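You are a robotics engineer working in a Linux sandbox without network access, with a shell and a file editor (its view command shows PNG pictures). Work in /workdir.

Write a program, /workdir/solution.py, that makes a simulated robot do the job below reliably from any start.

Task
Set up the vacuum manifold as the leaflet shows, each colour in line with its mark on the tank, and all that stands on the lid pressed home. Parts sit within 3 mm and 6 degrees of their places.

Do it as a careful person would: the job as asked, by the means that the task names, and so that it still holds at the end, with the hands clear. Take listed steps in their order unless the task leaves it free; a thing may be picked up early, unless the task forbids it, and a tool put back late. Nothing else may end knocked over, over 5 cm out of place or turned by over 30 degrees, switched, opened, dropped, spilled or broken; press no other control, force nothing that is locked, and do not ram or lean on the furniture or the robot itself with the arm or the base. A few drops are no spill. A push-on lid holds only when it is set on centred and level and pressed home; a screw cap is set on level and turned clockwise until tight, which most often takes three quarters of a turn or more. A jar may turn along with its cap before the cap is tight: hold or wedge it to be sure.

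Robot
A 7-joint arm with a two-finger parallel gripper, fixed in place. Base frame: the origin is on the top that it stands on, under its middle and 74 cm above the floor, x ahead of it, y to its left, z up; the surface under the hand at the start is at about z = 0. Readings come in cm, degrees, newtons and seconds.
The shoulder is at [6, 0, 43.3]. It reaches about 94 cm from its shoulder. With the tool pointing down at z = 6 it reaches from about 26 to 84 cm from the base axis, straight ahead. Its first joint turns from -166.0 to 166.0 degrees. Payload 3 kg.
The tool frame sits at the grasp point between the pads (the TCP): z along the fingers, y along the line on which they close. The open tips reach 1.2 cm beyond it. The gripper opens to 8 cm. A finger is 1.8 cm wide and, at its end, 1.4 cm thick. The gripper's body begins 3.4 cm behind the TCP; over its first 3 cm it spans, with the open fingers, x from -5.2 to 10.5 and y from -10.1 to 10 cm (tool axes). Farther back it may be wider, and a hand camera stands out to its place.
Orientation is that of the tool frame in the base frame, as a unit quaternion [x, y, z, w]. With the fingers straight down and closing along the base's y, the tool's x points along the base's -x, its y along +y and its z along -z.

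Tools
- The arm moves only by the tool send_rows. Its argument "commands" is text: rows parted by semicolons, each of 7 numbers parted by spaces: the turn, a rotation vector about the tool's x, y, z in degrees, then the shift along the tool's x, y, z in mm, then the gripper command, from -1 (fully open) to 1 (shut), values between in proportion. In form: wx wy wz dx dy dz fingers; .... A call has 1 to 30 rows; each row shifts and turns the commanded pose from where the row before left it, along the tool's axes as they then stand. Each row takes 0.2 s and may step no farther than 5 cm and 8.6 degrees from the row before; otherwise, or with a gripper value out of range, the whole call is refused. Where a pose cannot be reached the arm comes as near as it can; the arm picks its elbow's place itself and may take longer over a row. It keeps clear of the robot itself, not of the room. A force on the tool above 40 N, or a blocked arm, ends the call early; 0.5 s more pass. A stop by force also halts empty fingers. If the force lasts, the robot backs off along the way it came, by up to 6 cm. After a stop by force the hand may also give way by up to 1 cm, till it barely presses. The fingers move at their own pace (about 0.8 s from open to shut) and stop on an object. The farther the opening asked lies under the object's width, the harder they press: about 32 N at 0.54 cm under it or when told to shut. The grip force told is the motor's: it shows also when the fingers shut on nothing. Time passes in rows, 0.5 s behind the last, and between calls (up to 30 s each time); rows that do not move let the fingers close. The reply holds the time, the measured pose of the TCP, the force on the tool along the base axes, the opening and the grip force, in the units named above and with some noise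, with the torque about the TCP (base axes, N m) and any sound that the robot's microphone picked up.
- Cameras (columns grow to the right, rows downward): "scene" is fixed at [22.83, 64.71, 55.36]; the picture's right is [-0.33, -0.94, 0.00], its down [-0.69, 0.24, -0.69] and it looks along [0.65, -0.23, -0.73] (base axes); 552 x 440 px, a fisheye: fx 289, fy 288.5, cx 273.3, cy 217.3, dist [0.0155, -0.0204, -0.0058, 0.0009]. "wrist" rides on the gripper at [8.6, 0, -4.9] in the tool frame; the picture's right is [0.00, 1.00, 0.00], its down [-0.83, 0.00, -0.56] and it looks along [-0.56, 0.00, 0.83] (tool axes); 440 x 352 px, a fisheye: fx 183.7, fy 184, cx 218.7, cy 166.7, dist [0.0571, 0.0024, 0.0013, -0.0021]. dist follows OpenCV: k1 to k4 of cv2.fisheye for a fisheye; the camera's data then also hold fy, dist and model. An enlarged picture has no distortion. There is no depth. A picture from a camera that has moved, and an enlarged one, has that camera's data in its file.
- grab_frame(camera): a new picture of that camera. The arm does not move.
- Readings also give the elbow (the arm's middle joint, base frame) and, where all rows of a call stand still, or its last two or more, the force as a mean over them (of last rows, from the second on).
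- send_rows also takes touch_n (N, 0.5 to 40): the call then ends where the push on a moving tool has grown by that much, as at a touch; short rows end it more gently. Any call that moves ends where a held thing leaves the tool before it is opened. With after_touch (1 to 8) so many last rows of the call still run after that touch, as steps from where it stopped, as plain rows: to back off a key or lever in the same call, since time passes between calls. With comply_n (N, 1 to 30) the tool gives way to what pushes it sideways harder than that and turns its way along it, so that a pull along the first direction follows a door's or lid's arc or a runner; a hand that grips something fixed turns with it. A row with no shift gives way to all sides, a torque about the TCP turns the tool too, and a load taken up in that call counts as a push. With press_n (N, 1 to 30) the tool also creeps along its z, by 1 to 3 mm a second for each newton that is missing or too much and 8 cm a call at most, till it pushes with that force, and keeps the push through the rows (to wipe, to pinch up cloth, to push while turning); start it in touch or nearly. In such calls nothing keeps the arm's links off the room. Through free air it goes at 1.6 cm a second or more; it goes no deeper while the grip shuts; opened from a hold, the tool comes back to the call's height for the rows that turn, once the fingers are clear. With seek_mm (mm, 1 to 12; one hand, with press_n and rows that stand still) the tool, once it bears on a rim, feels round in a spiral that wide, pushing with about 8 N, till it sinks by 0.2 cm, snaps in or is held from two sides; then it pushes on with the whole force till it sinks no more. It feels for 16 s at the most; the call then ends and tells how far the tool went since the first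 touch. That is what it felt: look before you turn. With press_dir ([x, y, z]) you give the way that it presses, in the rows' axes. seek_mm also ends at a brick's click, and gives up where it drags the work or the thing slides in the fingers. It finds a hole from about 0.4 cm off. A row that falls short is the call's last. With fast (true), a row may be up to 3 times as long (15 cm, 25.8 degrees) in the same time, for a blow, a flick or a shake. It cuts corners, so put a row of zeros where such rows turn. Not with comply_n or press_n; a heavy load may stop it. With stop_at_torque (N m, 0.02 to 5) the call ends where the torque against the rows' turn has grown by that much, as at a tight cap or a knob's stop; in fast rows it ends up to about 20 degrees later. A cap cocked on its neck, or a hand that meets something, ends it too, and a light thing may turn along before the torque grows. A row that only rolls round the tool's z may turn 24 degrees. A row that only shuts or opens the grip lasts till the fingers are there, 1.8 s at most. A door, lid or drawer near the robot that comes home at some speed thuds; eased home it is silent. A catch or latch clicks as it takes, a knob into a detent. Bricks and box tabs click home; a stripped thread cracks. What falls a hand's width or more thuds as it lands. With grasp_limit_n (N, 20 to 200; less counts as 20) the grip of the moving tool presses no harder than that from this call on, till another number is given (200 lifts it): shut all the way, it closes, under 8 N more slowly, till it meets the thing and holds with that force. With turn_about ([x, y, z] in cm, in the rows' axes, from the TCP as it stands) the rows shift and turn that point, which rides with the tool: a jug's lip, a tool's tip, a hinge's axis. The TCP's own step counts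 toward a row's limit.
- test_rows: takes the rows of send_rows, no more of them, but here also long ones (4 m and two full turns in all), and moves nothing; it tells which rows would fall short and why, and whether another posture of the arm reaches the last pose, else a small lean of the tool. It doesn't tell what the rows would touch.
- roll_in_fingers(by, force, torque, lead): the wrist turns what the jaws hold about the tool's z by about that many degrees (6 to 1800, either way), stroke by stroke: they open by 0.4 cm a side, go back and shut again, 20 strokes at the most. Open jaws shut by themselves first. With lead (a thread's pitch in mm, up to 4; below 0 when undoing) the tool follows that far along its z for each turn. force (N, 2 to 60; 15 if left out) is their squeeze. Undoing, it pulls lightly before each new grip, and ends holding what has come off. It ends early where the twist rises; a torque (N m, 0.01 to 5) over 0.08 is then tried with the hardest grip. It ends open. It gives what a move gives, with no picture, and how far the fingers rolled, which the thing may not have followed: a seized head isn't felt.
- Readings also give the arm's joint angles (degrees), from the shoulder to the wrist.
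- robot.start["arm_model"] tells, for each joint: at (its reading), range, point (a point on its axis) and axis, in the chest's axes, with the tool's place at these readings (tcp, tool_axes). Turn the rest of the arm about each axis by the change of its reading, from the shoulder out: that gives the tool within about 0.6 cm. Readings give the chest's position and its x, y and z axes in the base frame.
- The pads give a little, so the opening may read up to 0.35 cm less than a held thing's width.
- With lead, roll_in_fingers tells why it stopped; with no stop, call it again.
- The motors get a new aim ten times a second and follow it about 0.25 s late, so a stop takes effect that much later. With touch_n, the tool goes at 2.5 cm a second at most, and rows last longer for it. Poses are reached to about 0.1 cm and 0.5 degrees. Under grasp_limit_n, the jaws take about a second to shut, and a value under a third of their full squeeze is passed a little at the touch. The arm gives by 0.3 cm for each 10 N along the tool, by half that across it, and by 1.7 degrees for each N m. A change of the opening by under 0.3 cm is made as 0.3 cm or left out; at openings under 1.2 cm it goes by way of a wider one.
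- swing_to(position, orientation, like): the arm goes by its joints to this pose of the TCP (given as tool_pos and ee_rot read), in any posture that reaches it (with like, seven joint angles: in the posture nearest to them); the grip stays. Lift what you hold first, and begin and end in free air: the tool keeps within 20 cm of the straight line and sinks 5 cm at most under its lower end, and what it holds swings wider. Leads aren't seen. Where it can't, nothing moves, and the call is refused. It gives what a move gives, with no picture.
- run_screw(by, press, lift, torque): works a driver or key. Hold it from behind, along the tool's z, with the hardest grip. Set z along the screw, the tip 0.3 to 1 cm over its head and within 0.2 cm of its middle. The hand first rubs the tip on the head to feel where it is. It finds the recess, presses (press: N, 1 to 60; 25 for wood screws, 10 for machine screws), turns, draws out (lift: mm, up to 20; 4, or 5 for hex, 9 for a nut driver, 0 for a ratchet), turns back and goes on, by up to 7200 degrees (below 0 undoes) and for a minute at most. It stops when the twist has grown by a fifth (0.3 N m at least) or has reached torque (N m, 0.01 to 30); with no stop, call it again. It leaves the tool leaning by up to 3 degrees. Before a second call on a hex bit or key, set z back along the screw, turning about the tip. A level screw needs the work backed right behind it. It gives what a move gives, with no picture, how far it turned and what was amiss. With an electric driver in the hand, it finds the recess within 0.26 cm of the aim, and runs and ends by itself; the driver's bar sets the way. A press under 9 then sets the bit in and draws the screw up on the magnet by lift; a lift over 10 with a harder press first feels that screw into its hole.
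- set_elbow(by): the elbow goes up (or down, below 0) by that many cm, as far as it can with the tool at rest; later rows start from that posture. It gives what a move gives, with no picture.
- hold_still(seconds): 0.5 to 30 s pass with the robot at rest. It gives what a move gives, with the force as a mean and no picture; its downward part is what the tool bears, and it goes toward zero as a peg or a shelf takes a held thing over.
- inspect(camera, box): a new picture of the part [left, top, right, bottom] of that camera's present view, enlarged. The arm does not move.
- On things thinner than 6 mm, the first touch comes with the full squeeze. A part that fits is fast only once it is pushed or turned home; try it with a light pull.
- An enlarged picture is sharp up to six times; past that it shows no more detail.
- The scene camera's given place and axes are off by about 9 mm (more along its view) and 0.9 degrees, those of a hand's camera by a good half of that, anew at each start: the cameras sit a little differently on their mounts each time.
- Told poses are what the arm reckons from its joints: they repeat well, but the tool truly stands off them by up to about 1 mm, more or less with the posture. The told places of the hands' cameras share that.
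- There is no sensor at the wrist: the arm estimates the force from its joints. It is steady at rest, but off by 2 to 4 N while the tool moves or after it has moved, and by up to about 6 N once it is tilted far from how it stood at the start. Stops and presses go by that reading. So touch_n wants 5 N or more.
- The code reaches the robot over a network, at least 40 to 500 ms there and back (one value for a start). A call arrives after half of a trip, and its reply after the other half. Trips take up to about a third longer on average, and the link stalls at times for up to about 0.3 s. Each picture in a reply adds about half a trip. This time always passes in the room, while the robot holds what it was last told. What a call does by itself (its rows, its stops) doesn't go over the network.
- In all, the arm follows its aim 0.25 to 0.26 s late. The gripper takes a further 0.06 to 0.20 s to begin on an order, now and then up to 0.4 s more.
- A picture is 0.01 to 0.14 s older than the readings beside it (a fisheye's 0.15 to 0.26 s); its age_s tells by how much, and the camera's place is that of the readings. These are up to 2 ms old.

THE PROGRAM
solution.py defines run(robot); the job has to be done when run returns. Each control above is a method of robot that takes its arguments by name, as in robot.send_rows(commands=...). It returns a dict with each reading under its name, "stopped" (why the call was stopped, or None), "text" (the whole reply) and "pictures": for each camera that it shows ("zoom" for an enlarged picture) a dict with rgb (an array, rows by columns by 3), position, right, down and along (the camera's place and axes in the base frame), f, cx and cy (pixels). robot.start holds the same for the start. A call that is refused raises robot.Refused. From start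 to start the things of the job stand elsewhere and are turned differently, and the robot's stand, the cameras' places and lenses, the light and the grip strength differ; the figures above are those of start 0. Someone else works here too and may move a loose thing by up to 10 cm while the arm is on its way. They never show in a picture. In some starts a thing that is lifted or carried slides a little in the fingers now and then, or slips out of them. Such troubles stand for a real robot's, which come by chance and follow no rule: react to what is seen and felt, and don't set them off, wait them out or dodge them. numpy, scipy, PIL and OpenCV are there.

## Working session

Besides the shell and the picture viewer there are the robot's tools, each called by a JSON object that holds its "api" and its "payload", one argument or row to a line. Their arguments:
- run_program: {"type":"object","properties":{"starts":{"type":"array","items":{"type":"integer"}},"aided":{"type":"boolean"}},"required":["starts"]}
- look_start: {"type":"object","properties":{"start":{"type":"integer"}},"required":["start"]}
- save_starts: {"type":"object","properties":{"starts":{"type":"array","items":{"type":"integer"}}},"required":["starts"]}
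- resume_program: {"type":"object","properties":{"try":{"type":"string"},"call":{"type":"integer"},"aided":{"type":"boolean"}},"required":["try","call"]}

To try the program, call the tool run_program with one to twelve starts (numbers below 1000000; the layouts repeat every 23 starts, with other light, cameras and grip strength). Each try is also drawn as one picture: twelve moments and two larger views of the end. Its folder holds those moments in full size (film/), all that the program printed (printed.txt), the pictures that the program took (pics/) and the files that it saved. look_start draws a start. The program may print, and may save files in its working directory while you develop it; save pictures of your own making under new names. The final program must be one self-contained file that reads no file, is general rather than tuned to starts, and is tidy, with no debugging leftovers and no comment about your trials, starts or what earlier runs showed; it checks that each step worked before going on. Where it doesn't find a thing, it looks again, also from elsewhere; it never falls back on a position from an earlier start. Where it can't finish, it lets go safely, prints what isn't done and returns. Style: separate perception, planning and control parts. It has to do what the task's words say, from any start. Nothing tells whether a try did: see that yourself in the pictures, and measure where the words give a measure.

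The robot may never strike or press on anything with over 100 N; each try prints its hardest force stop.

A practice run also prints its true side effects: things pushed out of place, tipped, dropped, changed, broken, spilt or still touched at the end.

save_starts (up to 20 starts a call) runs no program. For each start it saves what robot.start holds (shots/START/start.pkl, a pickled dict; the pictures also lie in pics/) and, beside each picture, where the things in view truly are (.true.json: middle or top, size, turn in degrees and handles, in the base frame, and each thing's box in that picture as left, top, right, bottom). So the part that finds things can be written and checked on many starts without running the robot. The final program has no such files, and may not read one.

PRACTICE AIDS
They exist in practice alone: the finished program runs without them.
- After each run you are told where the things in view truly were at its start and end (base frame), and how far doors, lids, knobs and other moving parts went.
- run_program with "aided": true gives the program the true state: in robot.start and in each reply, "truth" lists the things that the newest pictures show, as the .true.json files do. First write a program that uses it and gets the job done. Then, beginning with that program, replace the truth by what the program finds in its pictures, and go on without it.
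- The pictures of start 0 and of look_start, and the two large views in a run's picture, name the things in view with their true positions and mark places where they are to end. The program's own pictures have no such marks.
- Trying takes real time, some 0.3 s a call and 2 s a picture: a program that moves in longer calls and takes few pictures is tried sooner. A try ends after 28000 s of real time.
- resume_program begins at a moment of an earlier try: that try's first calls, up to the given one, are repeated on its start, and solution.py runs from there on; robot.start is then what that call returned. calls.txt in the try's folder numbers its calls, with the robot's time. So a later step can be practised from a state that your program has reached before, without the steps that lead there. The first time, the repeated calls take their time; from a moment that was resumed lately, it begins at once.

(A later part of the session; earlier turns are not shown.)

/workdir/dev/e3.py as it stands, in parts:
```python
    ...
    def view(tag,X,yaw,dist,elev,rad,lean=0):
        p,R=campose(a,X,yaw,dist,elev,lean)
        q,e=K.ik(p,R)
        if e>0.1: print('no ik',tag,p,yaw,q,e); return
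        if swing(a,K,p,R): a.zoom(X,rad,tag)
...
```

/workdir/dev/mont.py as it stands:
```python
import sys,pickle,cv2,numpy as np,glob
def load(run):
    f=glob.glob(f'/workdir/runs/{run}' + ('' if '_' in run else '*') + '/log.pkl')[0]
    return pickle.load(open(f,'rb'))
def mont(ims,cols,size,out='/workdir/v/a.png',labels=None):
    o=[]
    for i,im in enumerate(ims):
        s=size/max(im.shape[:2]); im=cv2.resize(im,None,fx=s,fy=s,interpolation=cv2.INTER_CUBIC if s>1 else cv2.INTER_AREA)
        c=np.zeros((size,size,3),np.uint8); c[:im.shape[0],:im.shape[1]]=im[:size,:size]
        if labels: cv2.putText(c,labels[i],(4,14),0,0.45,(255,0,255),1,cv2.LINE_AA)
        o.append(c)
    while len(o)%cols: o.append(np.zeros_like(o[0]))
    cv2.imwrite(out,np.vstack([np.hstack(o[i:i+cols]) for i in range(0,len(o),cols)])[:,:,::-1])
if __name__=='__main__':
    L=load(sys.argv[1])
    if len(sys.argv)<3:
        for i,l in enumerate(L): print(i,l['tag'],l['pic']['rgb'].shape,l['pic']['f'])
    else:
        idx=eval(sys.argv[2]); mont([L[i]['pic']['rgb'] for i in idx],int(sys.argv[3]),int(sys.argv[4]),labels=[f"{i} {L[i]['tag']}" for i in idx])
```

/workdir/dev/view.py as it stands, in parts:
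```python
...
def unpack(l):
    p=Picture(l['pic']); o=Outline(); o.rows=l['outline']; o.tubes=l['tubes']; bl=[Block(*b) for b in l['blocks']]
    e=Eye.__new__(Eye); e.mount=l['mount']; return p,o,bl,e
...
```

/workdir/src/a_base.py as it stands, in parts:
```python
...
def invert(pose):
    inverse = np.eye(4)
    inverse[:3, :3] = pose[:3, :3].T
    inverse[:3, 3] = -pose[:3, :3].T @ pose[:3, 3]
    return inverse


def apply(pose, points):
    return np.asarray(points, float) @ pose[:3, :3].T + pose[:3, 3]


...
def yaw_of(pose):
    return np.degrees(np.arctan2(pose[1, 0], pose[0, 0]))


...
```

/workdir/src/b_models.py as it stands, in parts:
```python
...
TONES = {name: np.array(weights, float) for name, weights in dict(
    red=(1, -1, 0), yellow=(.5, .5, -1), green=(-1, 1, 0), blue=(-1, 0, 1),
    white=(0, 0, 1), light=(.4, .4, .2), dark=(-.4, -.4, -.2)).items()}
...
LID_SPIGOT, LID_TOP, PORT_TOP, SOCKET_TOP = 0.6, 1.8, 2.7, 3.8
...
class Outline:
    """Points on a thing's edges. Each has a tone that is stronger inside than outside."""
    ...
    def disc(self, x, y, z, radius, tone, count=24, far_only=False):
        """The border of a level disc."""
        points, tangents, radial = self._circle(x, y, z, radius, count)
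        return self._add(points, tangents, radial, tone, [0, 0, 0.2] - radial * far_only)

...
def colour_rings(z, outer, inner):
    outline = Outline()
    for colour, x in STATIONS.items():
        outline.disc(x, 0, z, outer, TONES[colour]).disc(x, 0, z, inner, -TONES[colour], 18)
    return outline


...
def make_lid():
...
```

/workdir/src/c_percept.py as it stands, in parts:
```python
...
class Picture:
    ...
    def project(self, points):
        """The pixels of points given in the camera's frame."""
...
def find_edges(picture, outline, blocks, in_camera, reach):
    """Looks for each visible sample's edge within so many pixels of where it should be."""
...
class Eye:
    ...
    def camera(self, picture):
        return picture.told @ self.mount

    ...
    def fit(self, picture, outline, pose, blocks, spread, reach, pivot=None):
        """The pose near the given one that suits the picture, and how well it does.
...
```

View /workdir/v/a.png

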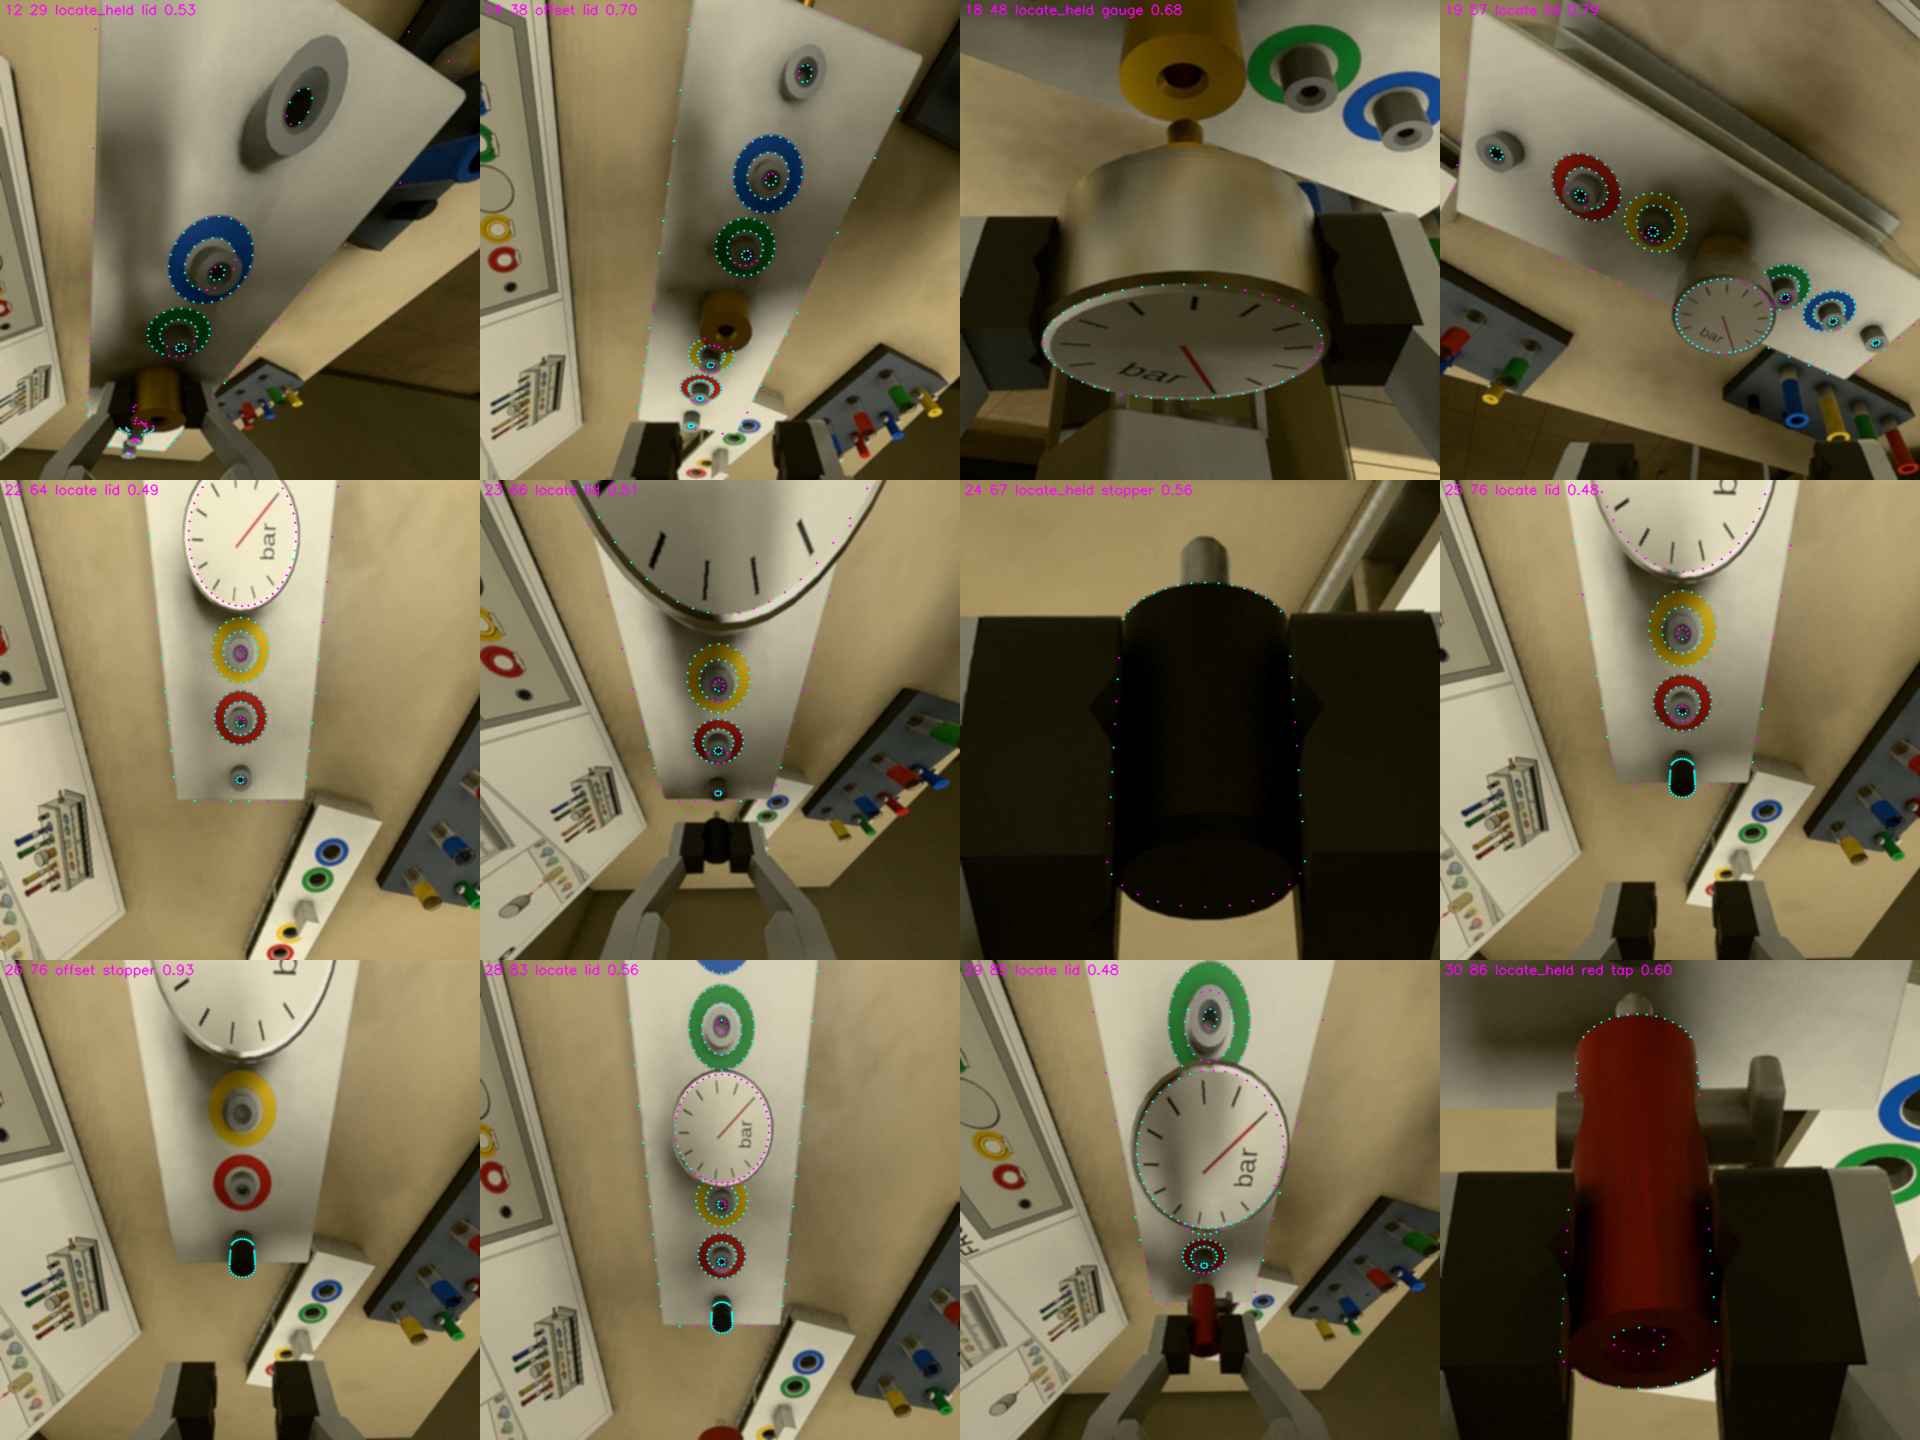

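```bash
cd /workdir; export OMP_NUM_THREADS=1 OPENBLAS_NUM_THREADS=1; cat > dev/meas5.py <<'E'
import sys; sys.argv=sys.argv[:1]
exec(open('/workdir/dev/view.py').read().split("if __name__")[0])
L=load('009_start8')
lid=make_lid()
S=[]
for i in (19,22,23,25,28,29,31):
    l=L[i]; p,o,bl,e=unpack(l)
    ring=colour_rings(LID_TOP,1.42,0.87)
    pose,f=e.fit(p,ring,l['pose'],bl,[1,1,.08,.01,.01,3],.2)
    print(i,f.support,f.count,pose[:3,3],yaw_of(pose))
    S.append((p,e,pose))
best=[]
for z in np.arange(3.6,4.15,0.05):
  for r in np.arange(1.74,2.02,0.02):
    ag=[]
    for p,e,pose in S:
        o=Outline().disc(0,0,2.7+z,r,TONES['white'],48)
        ic=invert(e.camera(p))@pose; ed=find_edges(p,o,[],ic,5.0)
        if len(ed.points):
            u=p.project(apply(ic,ed.points)); miss=((u-ed.pixels)*ed.normals).sum(1)
            ag.append(np.mean(np.exp(-miss**2/2)*ed.found))
    best.append((np.mean(ag),z,r,np.array(ag)))
for b in sorted(best,key=lambda b:-b[0])[:6]: print(b)
import glob,json
for s in range(0,23,3):
    for f in glob.glob(f'/workdir/shots/{s}/pics/*wrist.true.json')+glob.glob(f'/workdir/shots/{s}/pics/*scene.true.json'):
        T=json.load(open(f)); T=T if isinstance(T,list) else T.get('things',T)
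        print(s,[(t['name'],t.get('turn')) for t in T if 'tap' in t['name'] or 'tray' in t['name'] or 'gauge' in t['name']])
E
python3 dev/meas5.py; python3 dev/view.py 009_start8 "[31,27]" 2 900
```

```text
19 0.8482109216946395 135 [ 24.03 -52.36   8.02] 133.8415811176188
22 0.9220008666375483 84 [ 23.95 -52.34   7.97] 133.8830828250561
23 0.8888510558260849 78 [ 23.96 -52.36   8.02] 133.83817314289928
25 0.8974714973478346 79 [ 23.83 -52.29   8.02] 133.86067955086978
28 0.8930092876583943 120 [ 23.84 -52.3    7.98] 133.8670569156133
29 0.5143324525332214 66 [ 23.86 -52.31   8.02] 133.8718134241915
31 0.7466711109535438 77 [ 23.82 -52.28   7.98] 133.9228894519701
(np.float64(0.6735136173733506), np.float64(3.7499999999999996), np.float64(1.9200000000000002), array([0.57, 0.96, 0.32, 0.91, 0.73, 0.52, 0.7 ]))
(np.float64(0.6688344680888075), np.float64(3.6999999999999997), np.float64(1.9200000000000002), array([0.49, 0.96, 0.29, 0.88, 0.73, 0.64, 0.69]))
(np.float64(0.6459190904231652), np.float64(3.7999999999999994), np.float64(1.9200000000000002), array([0.56, 0.94, 0.41, 0.91, 0.72, 0.3 , 0.68]))
(np.float64(0.6232533378343698), np.float64(3.65), np.float64(1.9200000000000002), array([0.37, 0.94, 0.27, 0.84, 0.72, 0.58, 0.64]))
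(np.float64(0.611662850940457), np.float64(3.7999999999999994), np.float64(1.9000000000000001), array([0.77, 0.85, 0.06, 0.6 , 0.78, 0.51, 0.72]))
(np.float64(0.6046112810887296), np.float64(3.65), np.float64(1.9400000000000002), array([0.35, 0.94, 0.25, 0.82, 0.64, 0.61, 0.62]))
0 [('red tap', None), ('yellow tap', None), ('green tap', None), ('blue tap', None)]
0 [('red tap', None), ('yellow tap', None), ('green tap', None), ('blue tap', None)]
3 [('red tap', None), ('yellow tap', None), ('green tap', None), ('blue tap', None)]
3 [('red tap', None), ('yellow tap', None), ('green tap', None), ('blue tap', None)]
6 [('red tap', None), ('yellow tap', None), ('green tap', None), ('blue tap', None)]
6 [('red tap', None), ('yellow tap', None), ('green tap', None), ('blue tap', None)]
9 [('red tap', None), ('yellow tap', None), ('green tap', None), ('blue tap', None)]
9 [('red tap', None), ('yellow tap', None), ('green tap', None), ('blue tap', None)]
12 [('red tap', None), ('yellow tap', None), ('green tap', None), ('blue tap', None)]
12 [('red tap', None), ('yellow tap', None), ('green tap', None), ('blue tap', None)]
15 [('red tap', None), ('yellow tap', None), ('green tap', None), ('blue tap', None)]
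15 [('red tap', None), ('yellow tap', None), ('green tap', None), ('blue tap', None)]
18 [('red tap', None), ('yellow tap', None), ('green tap', None), ('blue tap', None)]
18 [('red tap', None), ('yellow tap', None), ('green tap', None), ('blue tap', None)]
21 [('red tap', None), ('yellow tap', None), ('green tap', None), ('blue tap', None)]
21 [('red tap', None), ('yellow tap', None), ('green tap', None), ('blue tap', None)]
```

View /workdir/v/a.png

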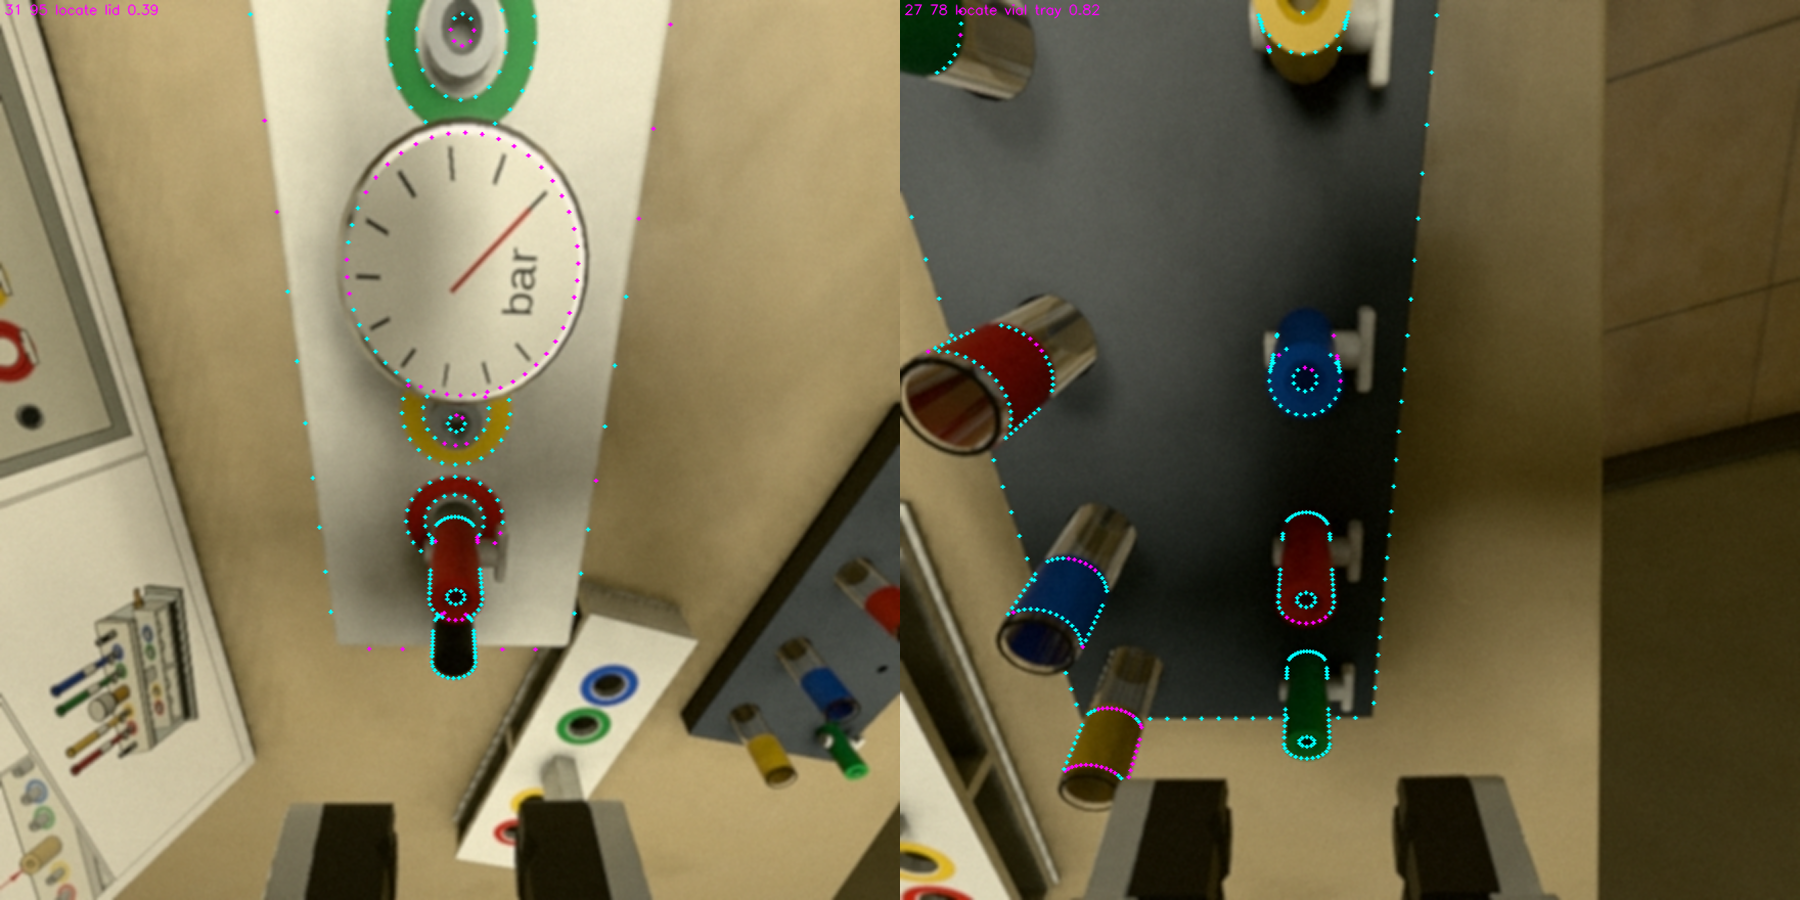

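```bash
cd /workdir; cut -c1-170 runs/009_start8/printed.txt | head -75; cat dev/t_plan.py; python3 - <<'E'
import json,glob
T=json.load(open(glob.glob('/workdir/shots/3/pics/*wrist.true.json')[0]))
print(json.dumps(T)[:1500])
import pickle
s=pickle.load(open('/workdir/shots/3/start.pkl','rb'))
print(s.keys()); print([ (j['range']) for j in s['arm_model']['joints']] if 'joints' in s['arm_model'] else s['arm_model'])
E
```

```text
[4 3]    fit candidates tank sup 0.90 n 136 [ 0.    0.67  0.83 -0.   -0.   -0.04]
[5 8]       ~ send_rows [] [23.53, -52.48, 26.97] [-56.3, 14.6, -15.3, 126.2, 6.1, 39.9, -29.6]
[7 11]       ~ send_rows [] [25.84, -47.89, 26.97] [-43.7, 9.9, -23.5, 133.6, 6.2, 37.2, 44.3]
[10 16] calibrate True [-0.09  0.05  1.23  0.16  0.65  0.04] [ 23.95 -52.15  -0.  ] -45.99642309677424
[10 16]    fit calibrate  sup 0.93 n 136 [ 0.   -0.    0.02 -0.   -0.   -0.01]
[10 16]    fit calibrate  sup 0.91 n 136 [-0.01  0.02  0.04  0.    0.    0.07]
[10 16]    fit calibrate  sup 0.87 n 133 [-0.01 -0.02  0.03 -0.   -0.   -0.07]
[11 20]       ~ send_rows [] [23.97, -52.1, 39.99] [-54.8, 14.9, -17.9, 101.7, 4.0, 84.1, -3.3]
[13 20]    fit candidates lid sup 0.78 n 204 [-0.19 -0.04  0.04  0.   -0.   -0.06]
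[14 23]       ~ send_rows [] [23.92, -52.14, 39.97] [-54.7, 14.9, -18.0, 101.8, 3.8, 83.9, -2.9]
[16 23]    fit candidates carrier sup 0.92 n 179 [-0.1  -0.09  0.1  -0.   -0.    0.09]
[17 26]       ~ send_rows [] [23.94, -52.15, 40.07] [-54.7, 14.9, -18.0, 101.7, 3.8, 84.0, -2.9]
[19 26]    fit candidates tray sup 0.75 n 23 [-0.04 -0.14  0.    0.    0.   -0.28]
[19 26]    fit read_tray  sup 0.92 n 379 [-0.05  0.05  0.06 -0.    0.    0.11]
[20 26]    fit candidates tray sup 0.72 n 36 [-0.24 -0.25  0.01 -0.    0.    0.06]
[20 26]    fit read_tray  sup 0.87 n 424 [ 0.08  0.1   0.14 -0.    0.   -0.06]
[20 26] GRASP lid [ 29.52 -93.77   3.3  -69.46  -0.  ] ways 14 14
[21 33]       ~ send_rows [] [4.13, -29.47, 9.69] [-103.2, 23.8, 20.7, 164.0, 51.3, -10.3, -110.7]
[22 33]    fit locate lid sup 0.84 n 199 [ 0.01 -0.11  0.    0.   -0.    0.03]
[23 37]       ~ send_rows [] [4.13, -29.42, 3.27] [-111.9, 42.5, 24.4, 157.8, 43.7, -23.6, -110.4]
[24 38]       ~ send_rows [] [4.15, -29.42, 3.28] [-112.0, 42.5, 24.5, 157.8, 43.6, -23.6, -110.4]
[24 38]    gripped d [ 0.02 -0.05 -0.02] F [-1.7  0.8  0.6] op 2.57
[25 42]       ~ send_rows [] [4.13, -30.69, 26.99] [-64.2, -29.0, -36.9, 170.7, -29.7, 37.0, -48.7]
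[26 46]       ~ send_rows [] [35.57, -41.15, 20.88] [-30.7, 17.0, -22.3, 135.9, 13.5, 29.0, -33.0]
[27 46]    fit locate tank sup 0.80 n 129 [-0.08  0.05  0.05  0.    0.   -0.03]
[28 48]       ~ send_rows [] [23.99, -52.27, 13.48] [-50.2, 33.2, -18.6, 124.4, 23.7, 25.2, -56.3]
[29 48]    fit locate_held lid sup 0.53 n 116 [-0.01  0.    0.06 -0.07  0.31 -0.13]
[29 48]    slide 0.13
[30 50]       ~ send_rows [] [23.95, -52.2, 12.47] [-51.4, 34.5, -17.3, 123.9, 24.6, 24.6, -57.6]
[30 50]    aligned d [-0.05  0.06 -0.02] F [-0.7  0.6 -1.2] op 2.57
[31 52]       ~ send_rows ['stopped in row 6: TOUCH'] [24.03, -52.31, 11.27] [-52.0, 36.3, -16.4, 123.0, 25.4, 23.6, -57.7]
[31 52]    inserted d [ 0.03 -0.05 -0.12] F [-2.7  0.2 -1. ] op 2.57
[32 53]       ~ send_rows [] [24.02, -52.33, 11.26] [-52.1, 36.3, -16.4, 123.0, 25.4, 23.5, -57.7]
[32 53]    pressed 12 d [ 0.02 -0.07 -0.13] F [-4.1  4.7  8.8] op 2.57
[33 55]       ~ send_rows [] [24.02, -52.34, 11.26] [-52.2, 36.3, -16.3, 123.0, 25.5, 23.4, -57.8]
[33 55]    pressed 22 d [ 0.02 -0.08 -0.13] F [-5.7 10.  21.2] op 2.57
[34 57]       ~ send_rows [] [24.02, -52.35, 11.25] [-52.4, 36.3, -16.1, 123.0, 25.7, 23.2, -58.1]
[34 57]    pressed 30 d [ 0.02 -0.09 -0.14] F [-6.8 13.6 28.2] op 2.57
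[35 58]       ~ send_rows [] [24.02, -52.36, 11.28] [-52.2, 36.3, -16.3, 122.9, 25.4, 23.6, -57.7]
[35 58]    pressed 2 d [ 0.02 -0.1  -0.11] F [-3.8 -0.1 -1.5] op 2.57
[36 60]       ~ send_rows [] [24.04, -52.36, 11.29] [-52.2, 36.3, -16.3, 122.9, 25.4, 23.6, -57.7]
[36 60]    opened d [0. 0. 0.] F [-2.5  0.   0.5] op 2.99
[37 61]       ~ send_rows [] [24.01, -52.29, 18.26] [-48.1, 26.7, -21.7, 125.9, 19.9, 30.2, -53.7]
[38 61]    fit locate tank sup 0.71 n 200 [-0.08  0.01 -0.02  0.    0.   -0.01]
[38 61]    fit offset lid sup 0.70 n 203 [-0.01  0.01 -0.02  0.42  0.17 -0.04]
[38 61]    offset [-0.01  0.01 -0.02  0.42  0.17 -0.04]
[38 61] GRASP gauge [  23.83  -58.88    3.96 -128.58    4.  ] ways 18 17
[40 69]    fit locate cartridge tray sup 0.80 n 234 [-0.1  -0.05  0.08  0.    0.   -0.12]
[41 74]       ~ send_rows [] [18.47, -20.48, 4.0] [12.0, 48.9, -40.0, 157.5, 116.7, 37.6, -208.7]
[42 76]       ~ send_rows [] [18.47, -20.48, 4.0] [12.0, 48.9, -40.0, 157.5, 116.7, 37.6, -208.7]
[42 76]    gripped d [ 0.04 -0.04  0.02] F [-0.3 -0.9  1.2] op 3.87
[43 79]       ~ send_rows [] [21.55, -25.48, 27.13] [68.6, 45.2, -117.2, 167.6, 54.0, 55.4, -175.1]
[44 82]       ~ send_rows [] [23.92, -52.2, 27.07] [-8.4, 34.9, -66.7, 121.4, 42.7, 55.5, -174.2]
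[45 82]    fit locate lid sup 0.78 n 211 [-0.02 -0.01 -0.04  0.    0.    0.  ]
[46 84]       ~ send_rows [] [24.05, -52.33, 16.24] [-19.0, 45.4, -52.5, 119.2, 54.5, 48.0, -180.8]
[47 84]    fit locate lid sup 0.76 n 187 [-0.02  0.01  0.    0.    0.    0.02]
[48 84]    fit locate_held gauge sup 0.68 n 38 [ 0.06 -0.01 -0.03 -0.3  -1.11  0.22]
[48 84]    slide 0.07
[49 85]       ~ send_rows [] [24.06, -52.35, 15.52] [-19.7, 46.1, -51.5, 118.9, 55.2, 47.5, -181.1]
[49 85]    aligned d [0.01 0.01 0.  ] F [-2.   0.   0.3] op 3.87
[50 87]       ~ send_rows ['stopped in row 8: TOUCH'] [24.05, -52.42, 14.14] [-21.2, 47.4, -49.7, 118.2, 56.3, 46.4, -181.8]
[50 87]    inserted d [ 0.   -0.06  0.22] F [-2.1  0.5  2.4] op 3.87
[51 89]       ~ send_rows [] [24.05, -52.44, 14.12] [-21.4, 47.4, -49.5, 118.1, 56.2, 46.4, -181.8]
[51 89]    pressed 12 d [ 0.   -0.08  0.2 ] F [-2.7  4.7 12.9] op 3.87
[52 90]       ~ send_rows ['heard: snap'] [24.02, -52.42, 13.98] [-21.5, 47.4, -49.3, 118.2, 56.4, 46.0, -181.9]
[52 90]    pressed 22 d [-0.03 -0.06  0.06] F [-3.7  7.6 17.7] op 3.87
[53 92]       ~ send_rows [] [24.04, -52.45, 13.93] [-21.7, 47.4, -49.1, 118.2, 56.6, 45.8, -181.8]
[53 92]    pressed 30 d [-0.01 -0.09  0.01] F [-4.3 10.3 28.3] op 3.87
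[54 94]       ~ send_rows [] [24.04, -52.4, 13.94] [-21.7, 47.1, -49.0, 118.4, 56.5, 45.6, -181.6]
[54 94]    pressed 2 d [-0.01 -0.04  0.02] F [-2.7  0.7 -0.1] op 3.87
[55 95]       ~ send_rows [] [24.05, -52.4, 13.94] [-21.7, 47.1, -48.9, 118.4, 56.4, 45.6, -181.6]
[55 95]    opened d [0. 0. 0.] F [-2.6  0.6  2.3] op 4.47
[56 97]       ~ send_rows [] [24.06, -52.43, 20.97] [-15.6, 39.9, -57.4, 120.7, 48.8, 50.4, -177.3]
[57 97]    fit locate lid sup 0.79 n 231 [ 0.02  0.03  0.   -0.   -0.   -0.15]
[57 97]    fit offset gauge sup 0.92 n 48 [-0.05  0.04  0.12 -0.77 -0.04 -0.  ]
import sys,pickle,time,json; sys.path.insert(0,'/workdir/dev')
exec(''.join(open(f'/workdir/src/{n}.py').read() for n in ('a_base','b_models','c_percept','d_plan')))
np.set_printoptions(precision=0,suppress=True,linewidth=200)
def tr(i):
    t={}
    for c in ('scene','wrist'):
        for x in json.load(open(f'/workdir/shots/{i}/pics/000_{c}.true.json'))['things']: t[x['name']]=x
    f=lambda n,d: shift(*t[n]['centre'][:2],0,t[n]['yaw'])@shift(*d)
    return dict(tank=f('manifold tank',[-1.05,0]),carrier=f('vial carrier',[0,0]),lid=f('manifold lid',[0,0]),trayA=f('red vial',[-2.5,-2.75]),trayB=f('red cartridge',[-7.5,-2.75]))
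def world(i):
    T=tr(i); b=Bench()
    b.tank.put(T['tank']); b.carrier.put(T['carrier']); b.lid.put(T['lid'])
    for k,plan,cols in (('trayA','vial tray','yellow blue red green green red blue yellow'.split()),('trayB','cartridge tray','blue yellow green red'.split()+[None]*3)):
        t=make_tray(); t.put(T[k]); b.things.append(t)
        for (kind,seat),c in zip(TRAY_PLANS[plan],cols):
            p=make_part(kind,c); p.holder,p.seat=t,seat; b.things.append(p)
    return b
def steps(b):
    yield b.carrier,b.tank,shift(z=TANK_FLOOR)
    for c,x in STATIONS.items(): yield b.parts(VIAL,c)[0],b.carrier,shift(x,0,CARRIER_FLOOR)
    yield b.lid,b.tank,shift(z=TANK_RIM-LID_SPIGOT)
    yield b.parts(GAUGE)[0],b.lid,shift(z=SOCKET_TOP-GAUGE.entry)
    for s,x in zip(b.parts(STOPPER),END_PORTS): yield s,b.lid,shift(x,0,PORT_TOP-.8)
    for c,x in STATIONS.items(): yield b.parts(TAP,c)[0],b.lid,shift(x,0,PORT_TOP-.8)
    for c,x in STATIONS.items(): yield b.parts(CARTRIDGE,c)[0],b.parts(TAP,c)[0],shift(0,0,3.0)
if __name__=='__main__':
  for i in eval(sys.argv[1]):
    d=pickle.load(open(f'/workdir/shots/{i}/start.pkl','rb')); b=world(i); P=Planner(b); out='%2d'%i; t0=time.time(); last=from_polar(50,0,27)
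    for th,h,seat in steps(b):
        try:
            g=P.grasp(th,h.pose@seat); pol=to_polar(th.pose@g.hand); c,tg=P.placing(th,g.hand,h.pose@seat)
            side=[np.linalg.norm((w-th.pose@g.hand)[:2,3]) for w in (g.way_in[0],g.way_out[-1])]
            top=at_height(tg@g.hand,HIGHWAY)
            bad=sum(not reachable(p) for p in route(last,g.way_in[0])+route(g.way_out[-1],top)); last=top
            cl=clearance(apply(th.pose@g.hand,hand_skin(th.kind.width+1.2)),b.blocks([th])); cl2=clearance(apply(tg@g.hand,hand_skin(th.kind.width+.55)),b.blocks([th]))
            if pol[4] or abs(pol[3])>90 or max(side)>.1 or bad or min(cl,cl2)<.2 or len(sys.argv)>2:
                if abs(pol[4])>.1 or abs(pol[3])>90 or max(side)>.1 or bad or min(cl,cl2)<.2 or len(sys.argv)>2:
                    out+='\n    %-16s r%.0f tw%.0f>%.0f lean%.0f side %.0f/%.0f cl %.2f/%.2f %s'%(th.name,pol[0],pol[3],to_polar(top)[3],pol[4],*side,cl,cl2,'BAD%d'%bad if bad else '')
        except Stuck as e: out+='\n    STUCK '+th.name; tg=h.pose@seat
        th.put(tg,h)
    print(out,' %.0fs'%(time.time()-t0),flush=True)
{"time_s": 0.0, "things": [{"name": "manifold tank", "centre": [53.4, -8.6, 4.3], "size": [27.1, 10.0, 8.6], "yaw": -164.0, "tilt": 0, "foot_top_z": [0.0, 8.6], "box": [223, 73, 287, 196]}, {"name": "vial carrier", "centre": [84.7, -10.2, 3.2], "size": [21.6, 6.2, 6.4], "yaw": -156.0, "tilt": 0, "foot_top_z": [0.0, 6.4], "box": [219, 193, 260, 243]}, {"name": "manifold lid", "centre": [23.3, -11.0, 1.9], "size": [23.4, 8.0, 3.8], "yaw": -167.0, "tilt": 0, "foot_top_z": [0.0, 3.8], "box": [218, -58, 286, 52]}, {"name": "red vial", "centre": [70.2, 7.6, 3.3], "size": [1.6, 1.6, 5.8], "yaw": -170.0, "tilt": 0, "foot_top_z": [0.4, 6.2], "box": [302, 185, 313, 200]}, {"name": "yellow vial",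 "centre": [80.1, 9.3, 3.3], "size": [1.6, 1.6, 5.8], "yaw": -170.0, "tilt": 0, "foot_top_z": [0.4, 6.2], "box": [298, 208, 306, 218]}, {"name": "green vial", "centre": [65.3, 6.8, 3.3], "size": [1.6, 1.6, 5.8], "yaw": -170.0, "tilt": 0, "foot_top_z": [0.4, 6.2], "box": [303, 171, 315, 186]}, {"name": "blue vial", "centre": [75.1, 8.5, 3.3], "size": [1.6, 1.6, 5.8], "yaw": -170.0, "tilt": 0, "foot_top_z": [0.4, 6.2], "box": [299, 197, 311, 212]}, {"name": "red tap", "centre": [74.2, 14.2, 2.9], "size": [1.6, 2.2, 3.8], "yaw": -170.0, "tilt": 0, "foot_top_z": [1.0, 4.8], "box": [316, 194, 324, 205]}, {"name": "red cartridge", "centre": [26.2, 10.5, 4.3], "size": [2.0, 2.0, 6.6], "yaw": 159.0, "tilt": 0, "foot_top_z": [1.0, 7.6], "box": [343, 4, 379, 34]}, {"name": "yellow tap", "centre": [64.3, 1
dict_keys(['stopped', 'text', 'time_s', 'tool_pos', 'ee_rot', 'wrist_force', 'torque', 'opening', 'finger_force', 'joint angles', 'elbow', 'chest position', 'chest axes', 'pictures', 'arm_model'])
{'at': [11.67, -17.32, -36.13, 146.28, -13.46, 48.64, -14.27], 'range': [[-164.0, 164.0], [-99.0, 99.0], [-164.0, 164.0], [6.0, 174.0], [-164.0, 164.0], [-33.0, 179.0], [-209.0, 119.0]], 'point': [[6.0, 0.0, 0.0], [6.0, 0.0, 0.0], [-3.21, -1.9, 30.17], [4.0, -5.38, 32.15], [36.62, -15.6, 12.81], [36.62, -15.6, 12.81], [45.15, -17.76, 2.11]], 'axis': [[0.0, 0.0, 1.0], [-0.2024, 0.9793, 0.0], [-0.2915, -0.0602, 0.9547], [0.3878, 0.9049, 0.1755], [0.7279, -0.1838, -0.6606], [0.2455, 0.9694, 0.0008], [0.0004, 0.0007, -1.0]], 'slides': [False, False, False, False, False, False, False], 'tcp': [45.16, -17.75, -7.89], 'tool_axes': [[-1.0, -0.001, -0.0004], [-0.001, 1.0, 0.0007], [0.0004, 0.0007, -1.0]]}
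```

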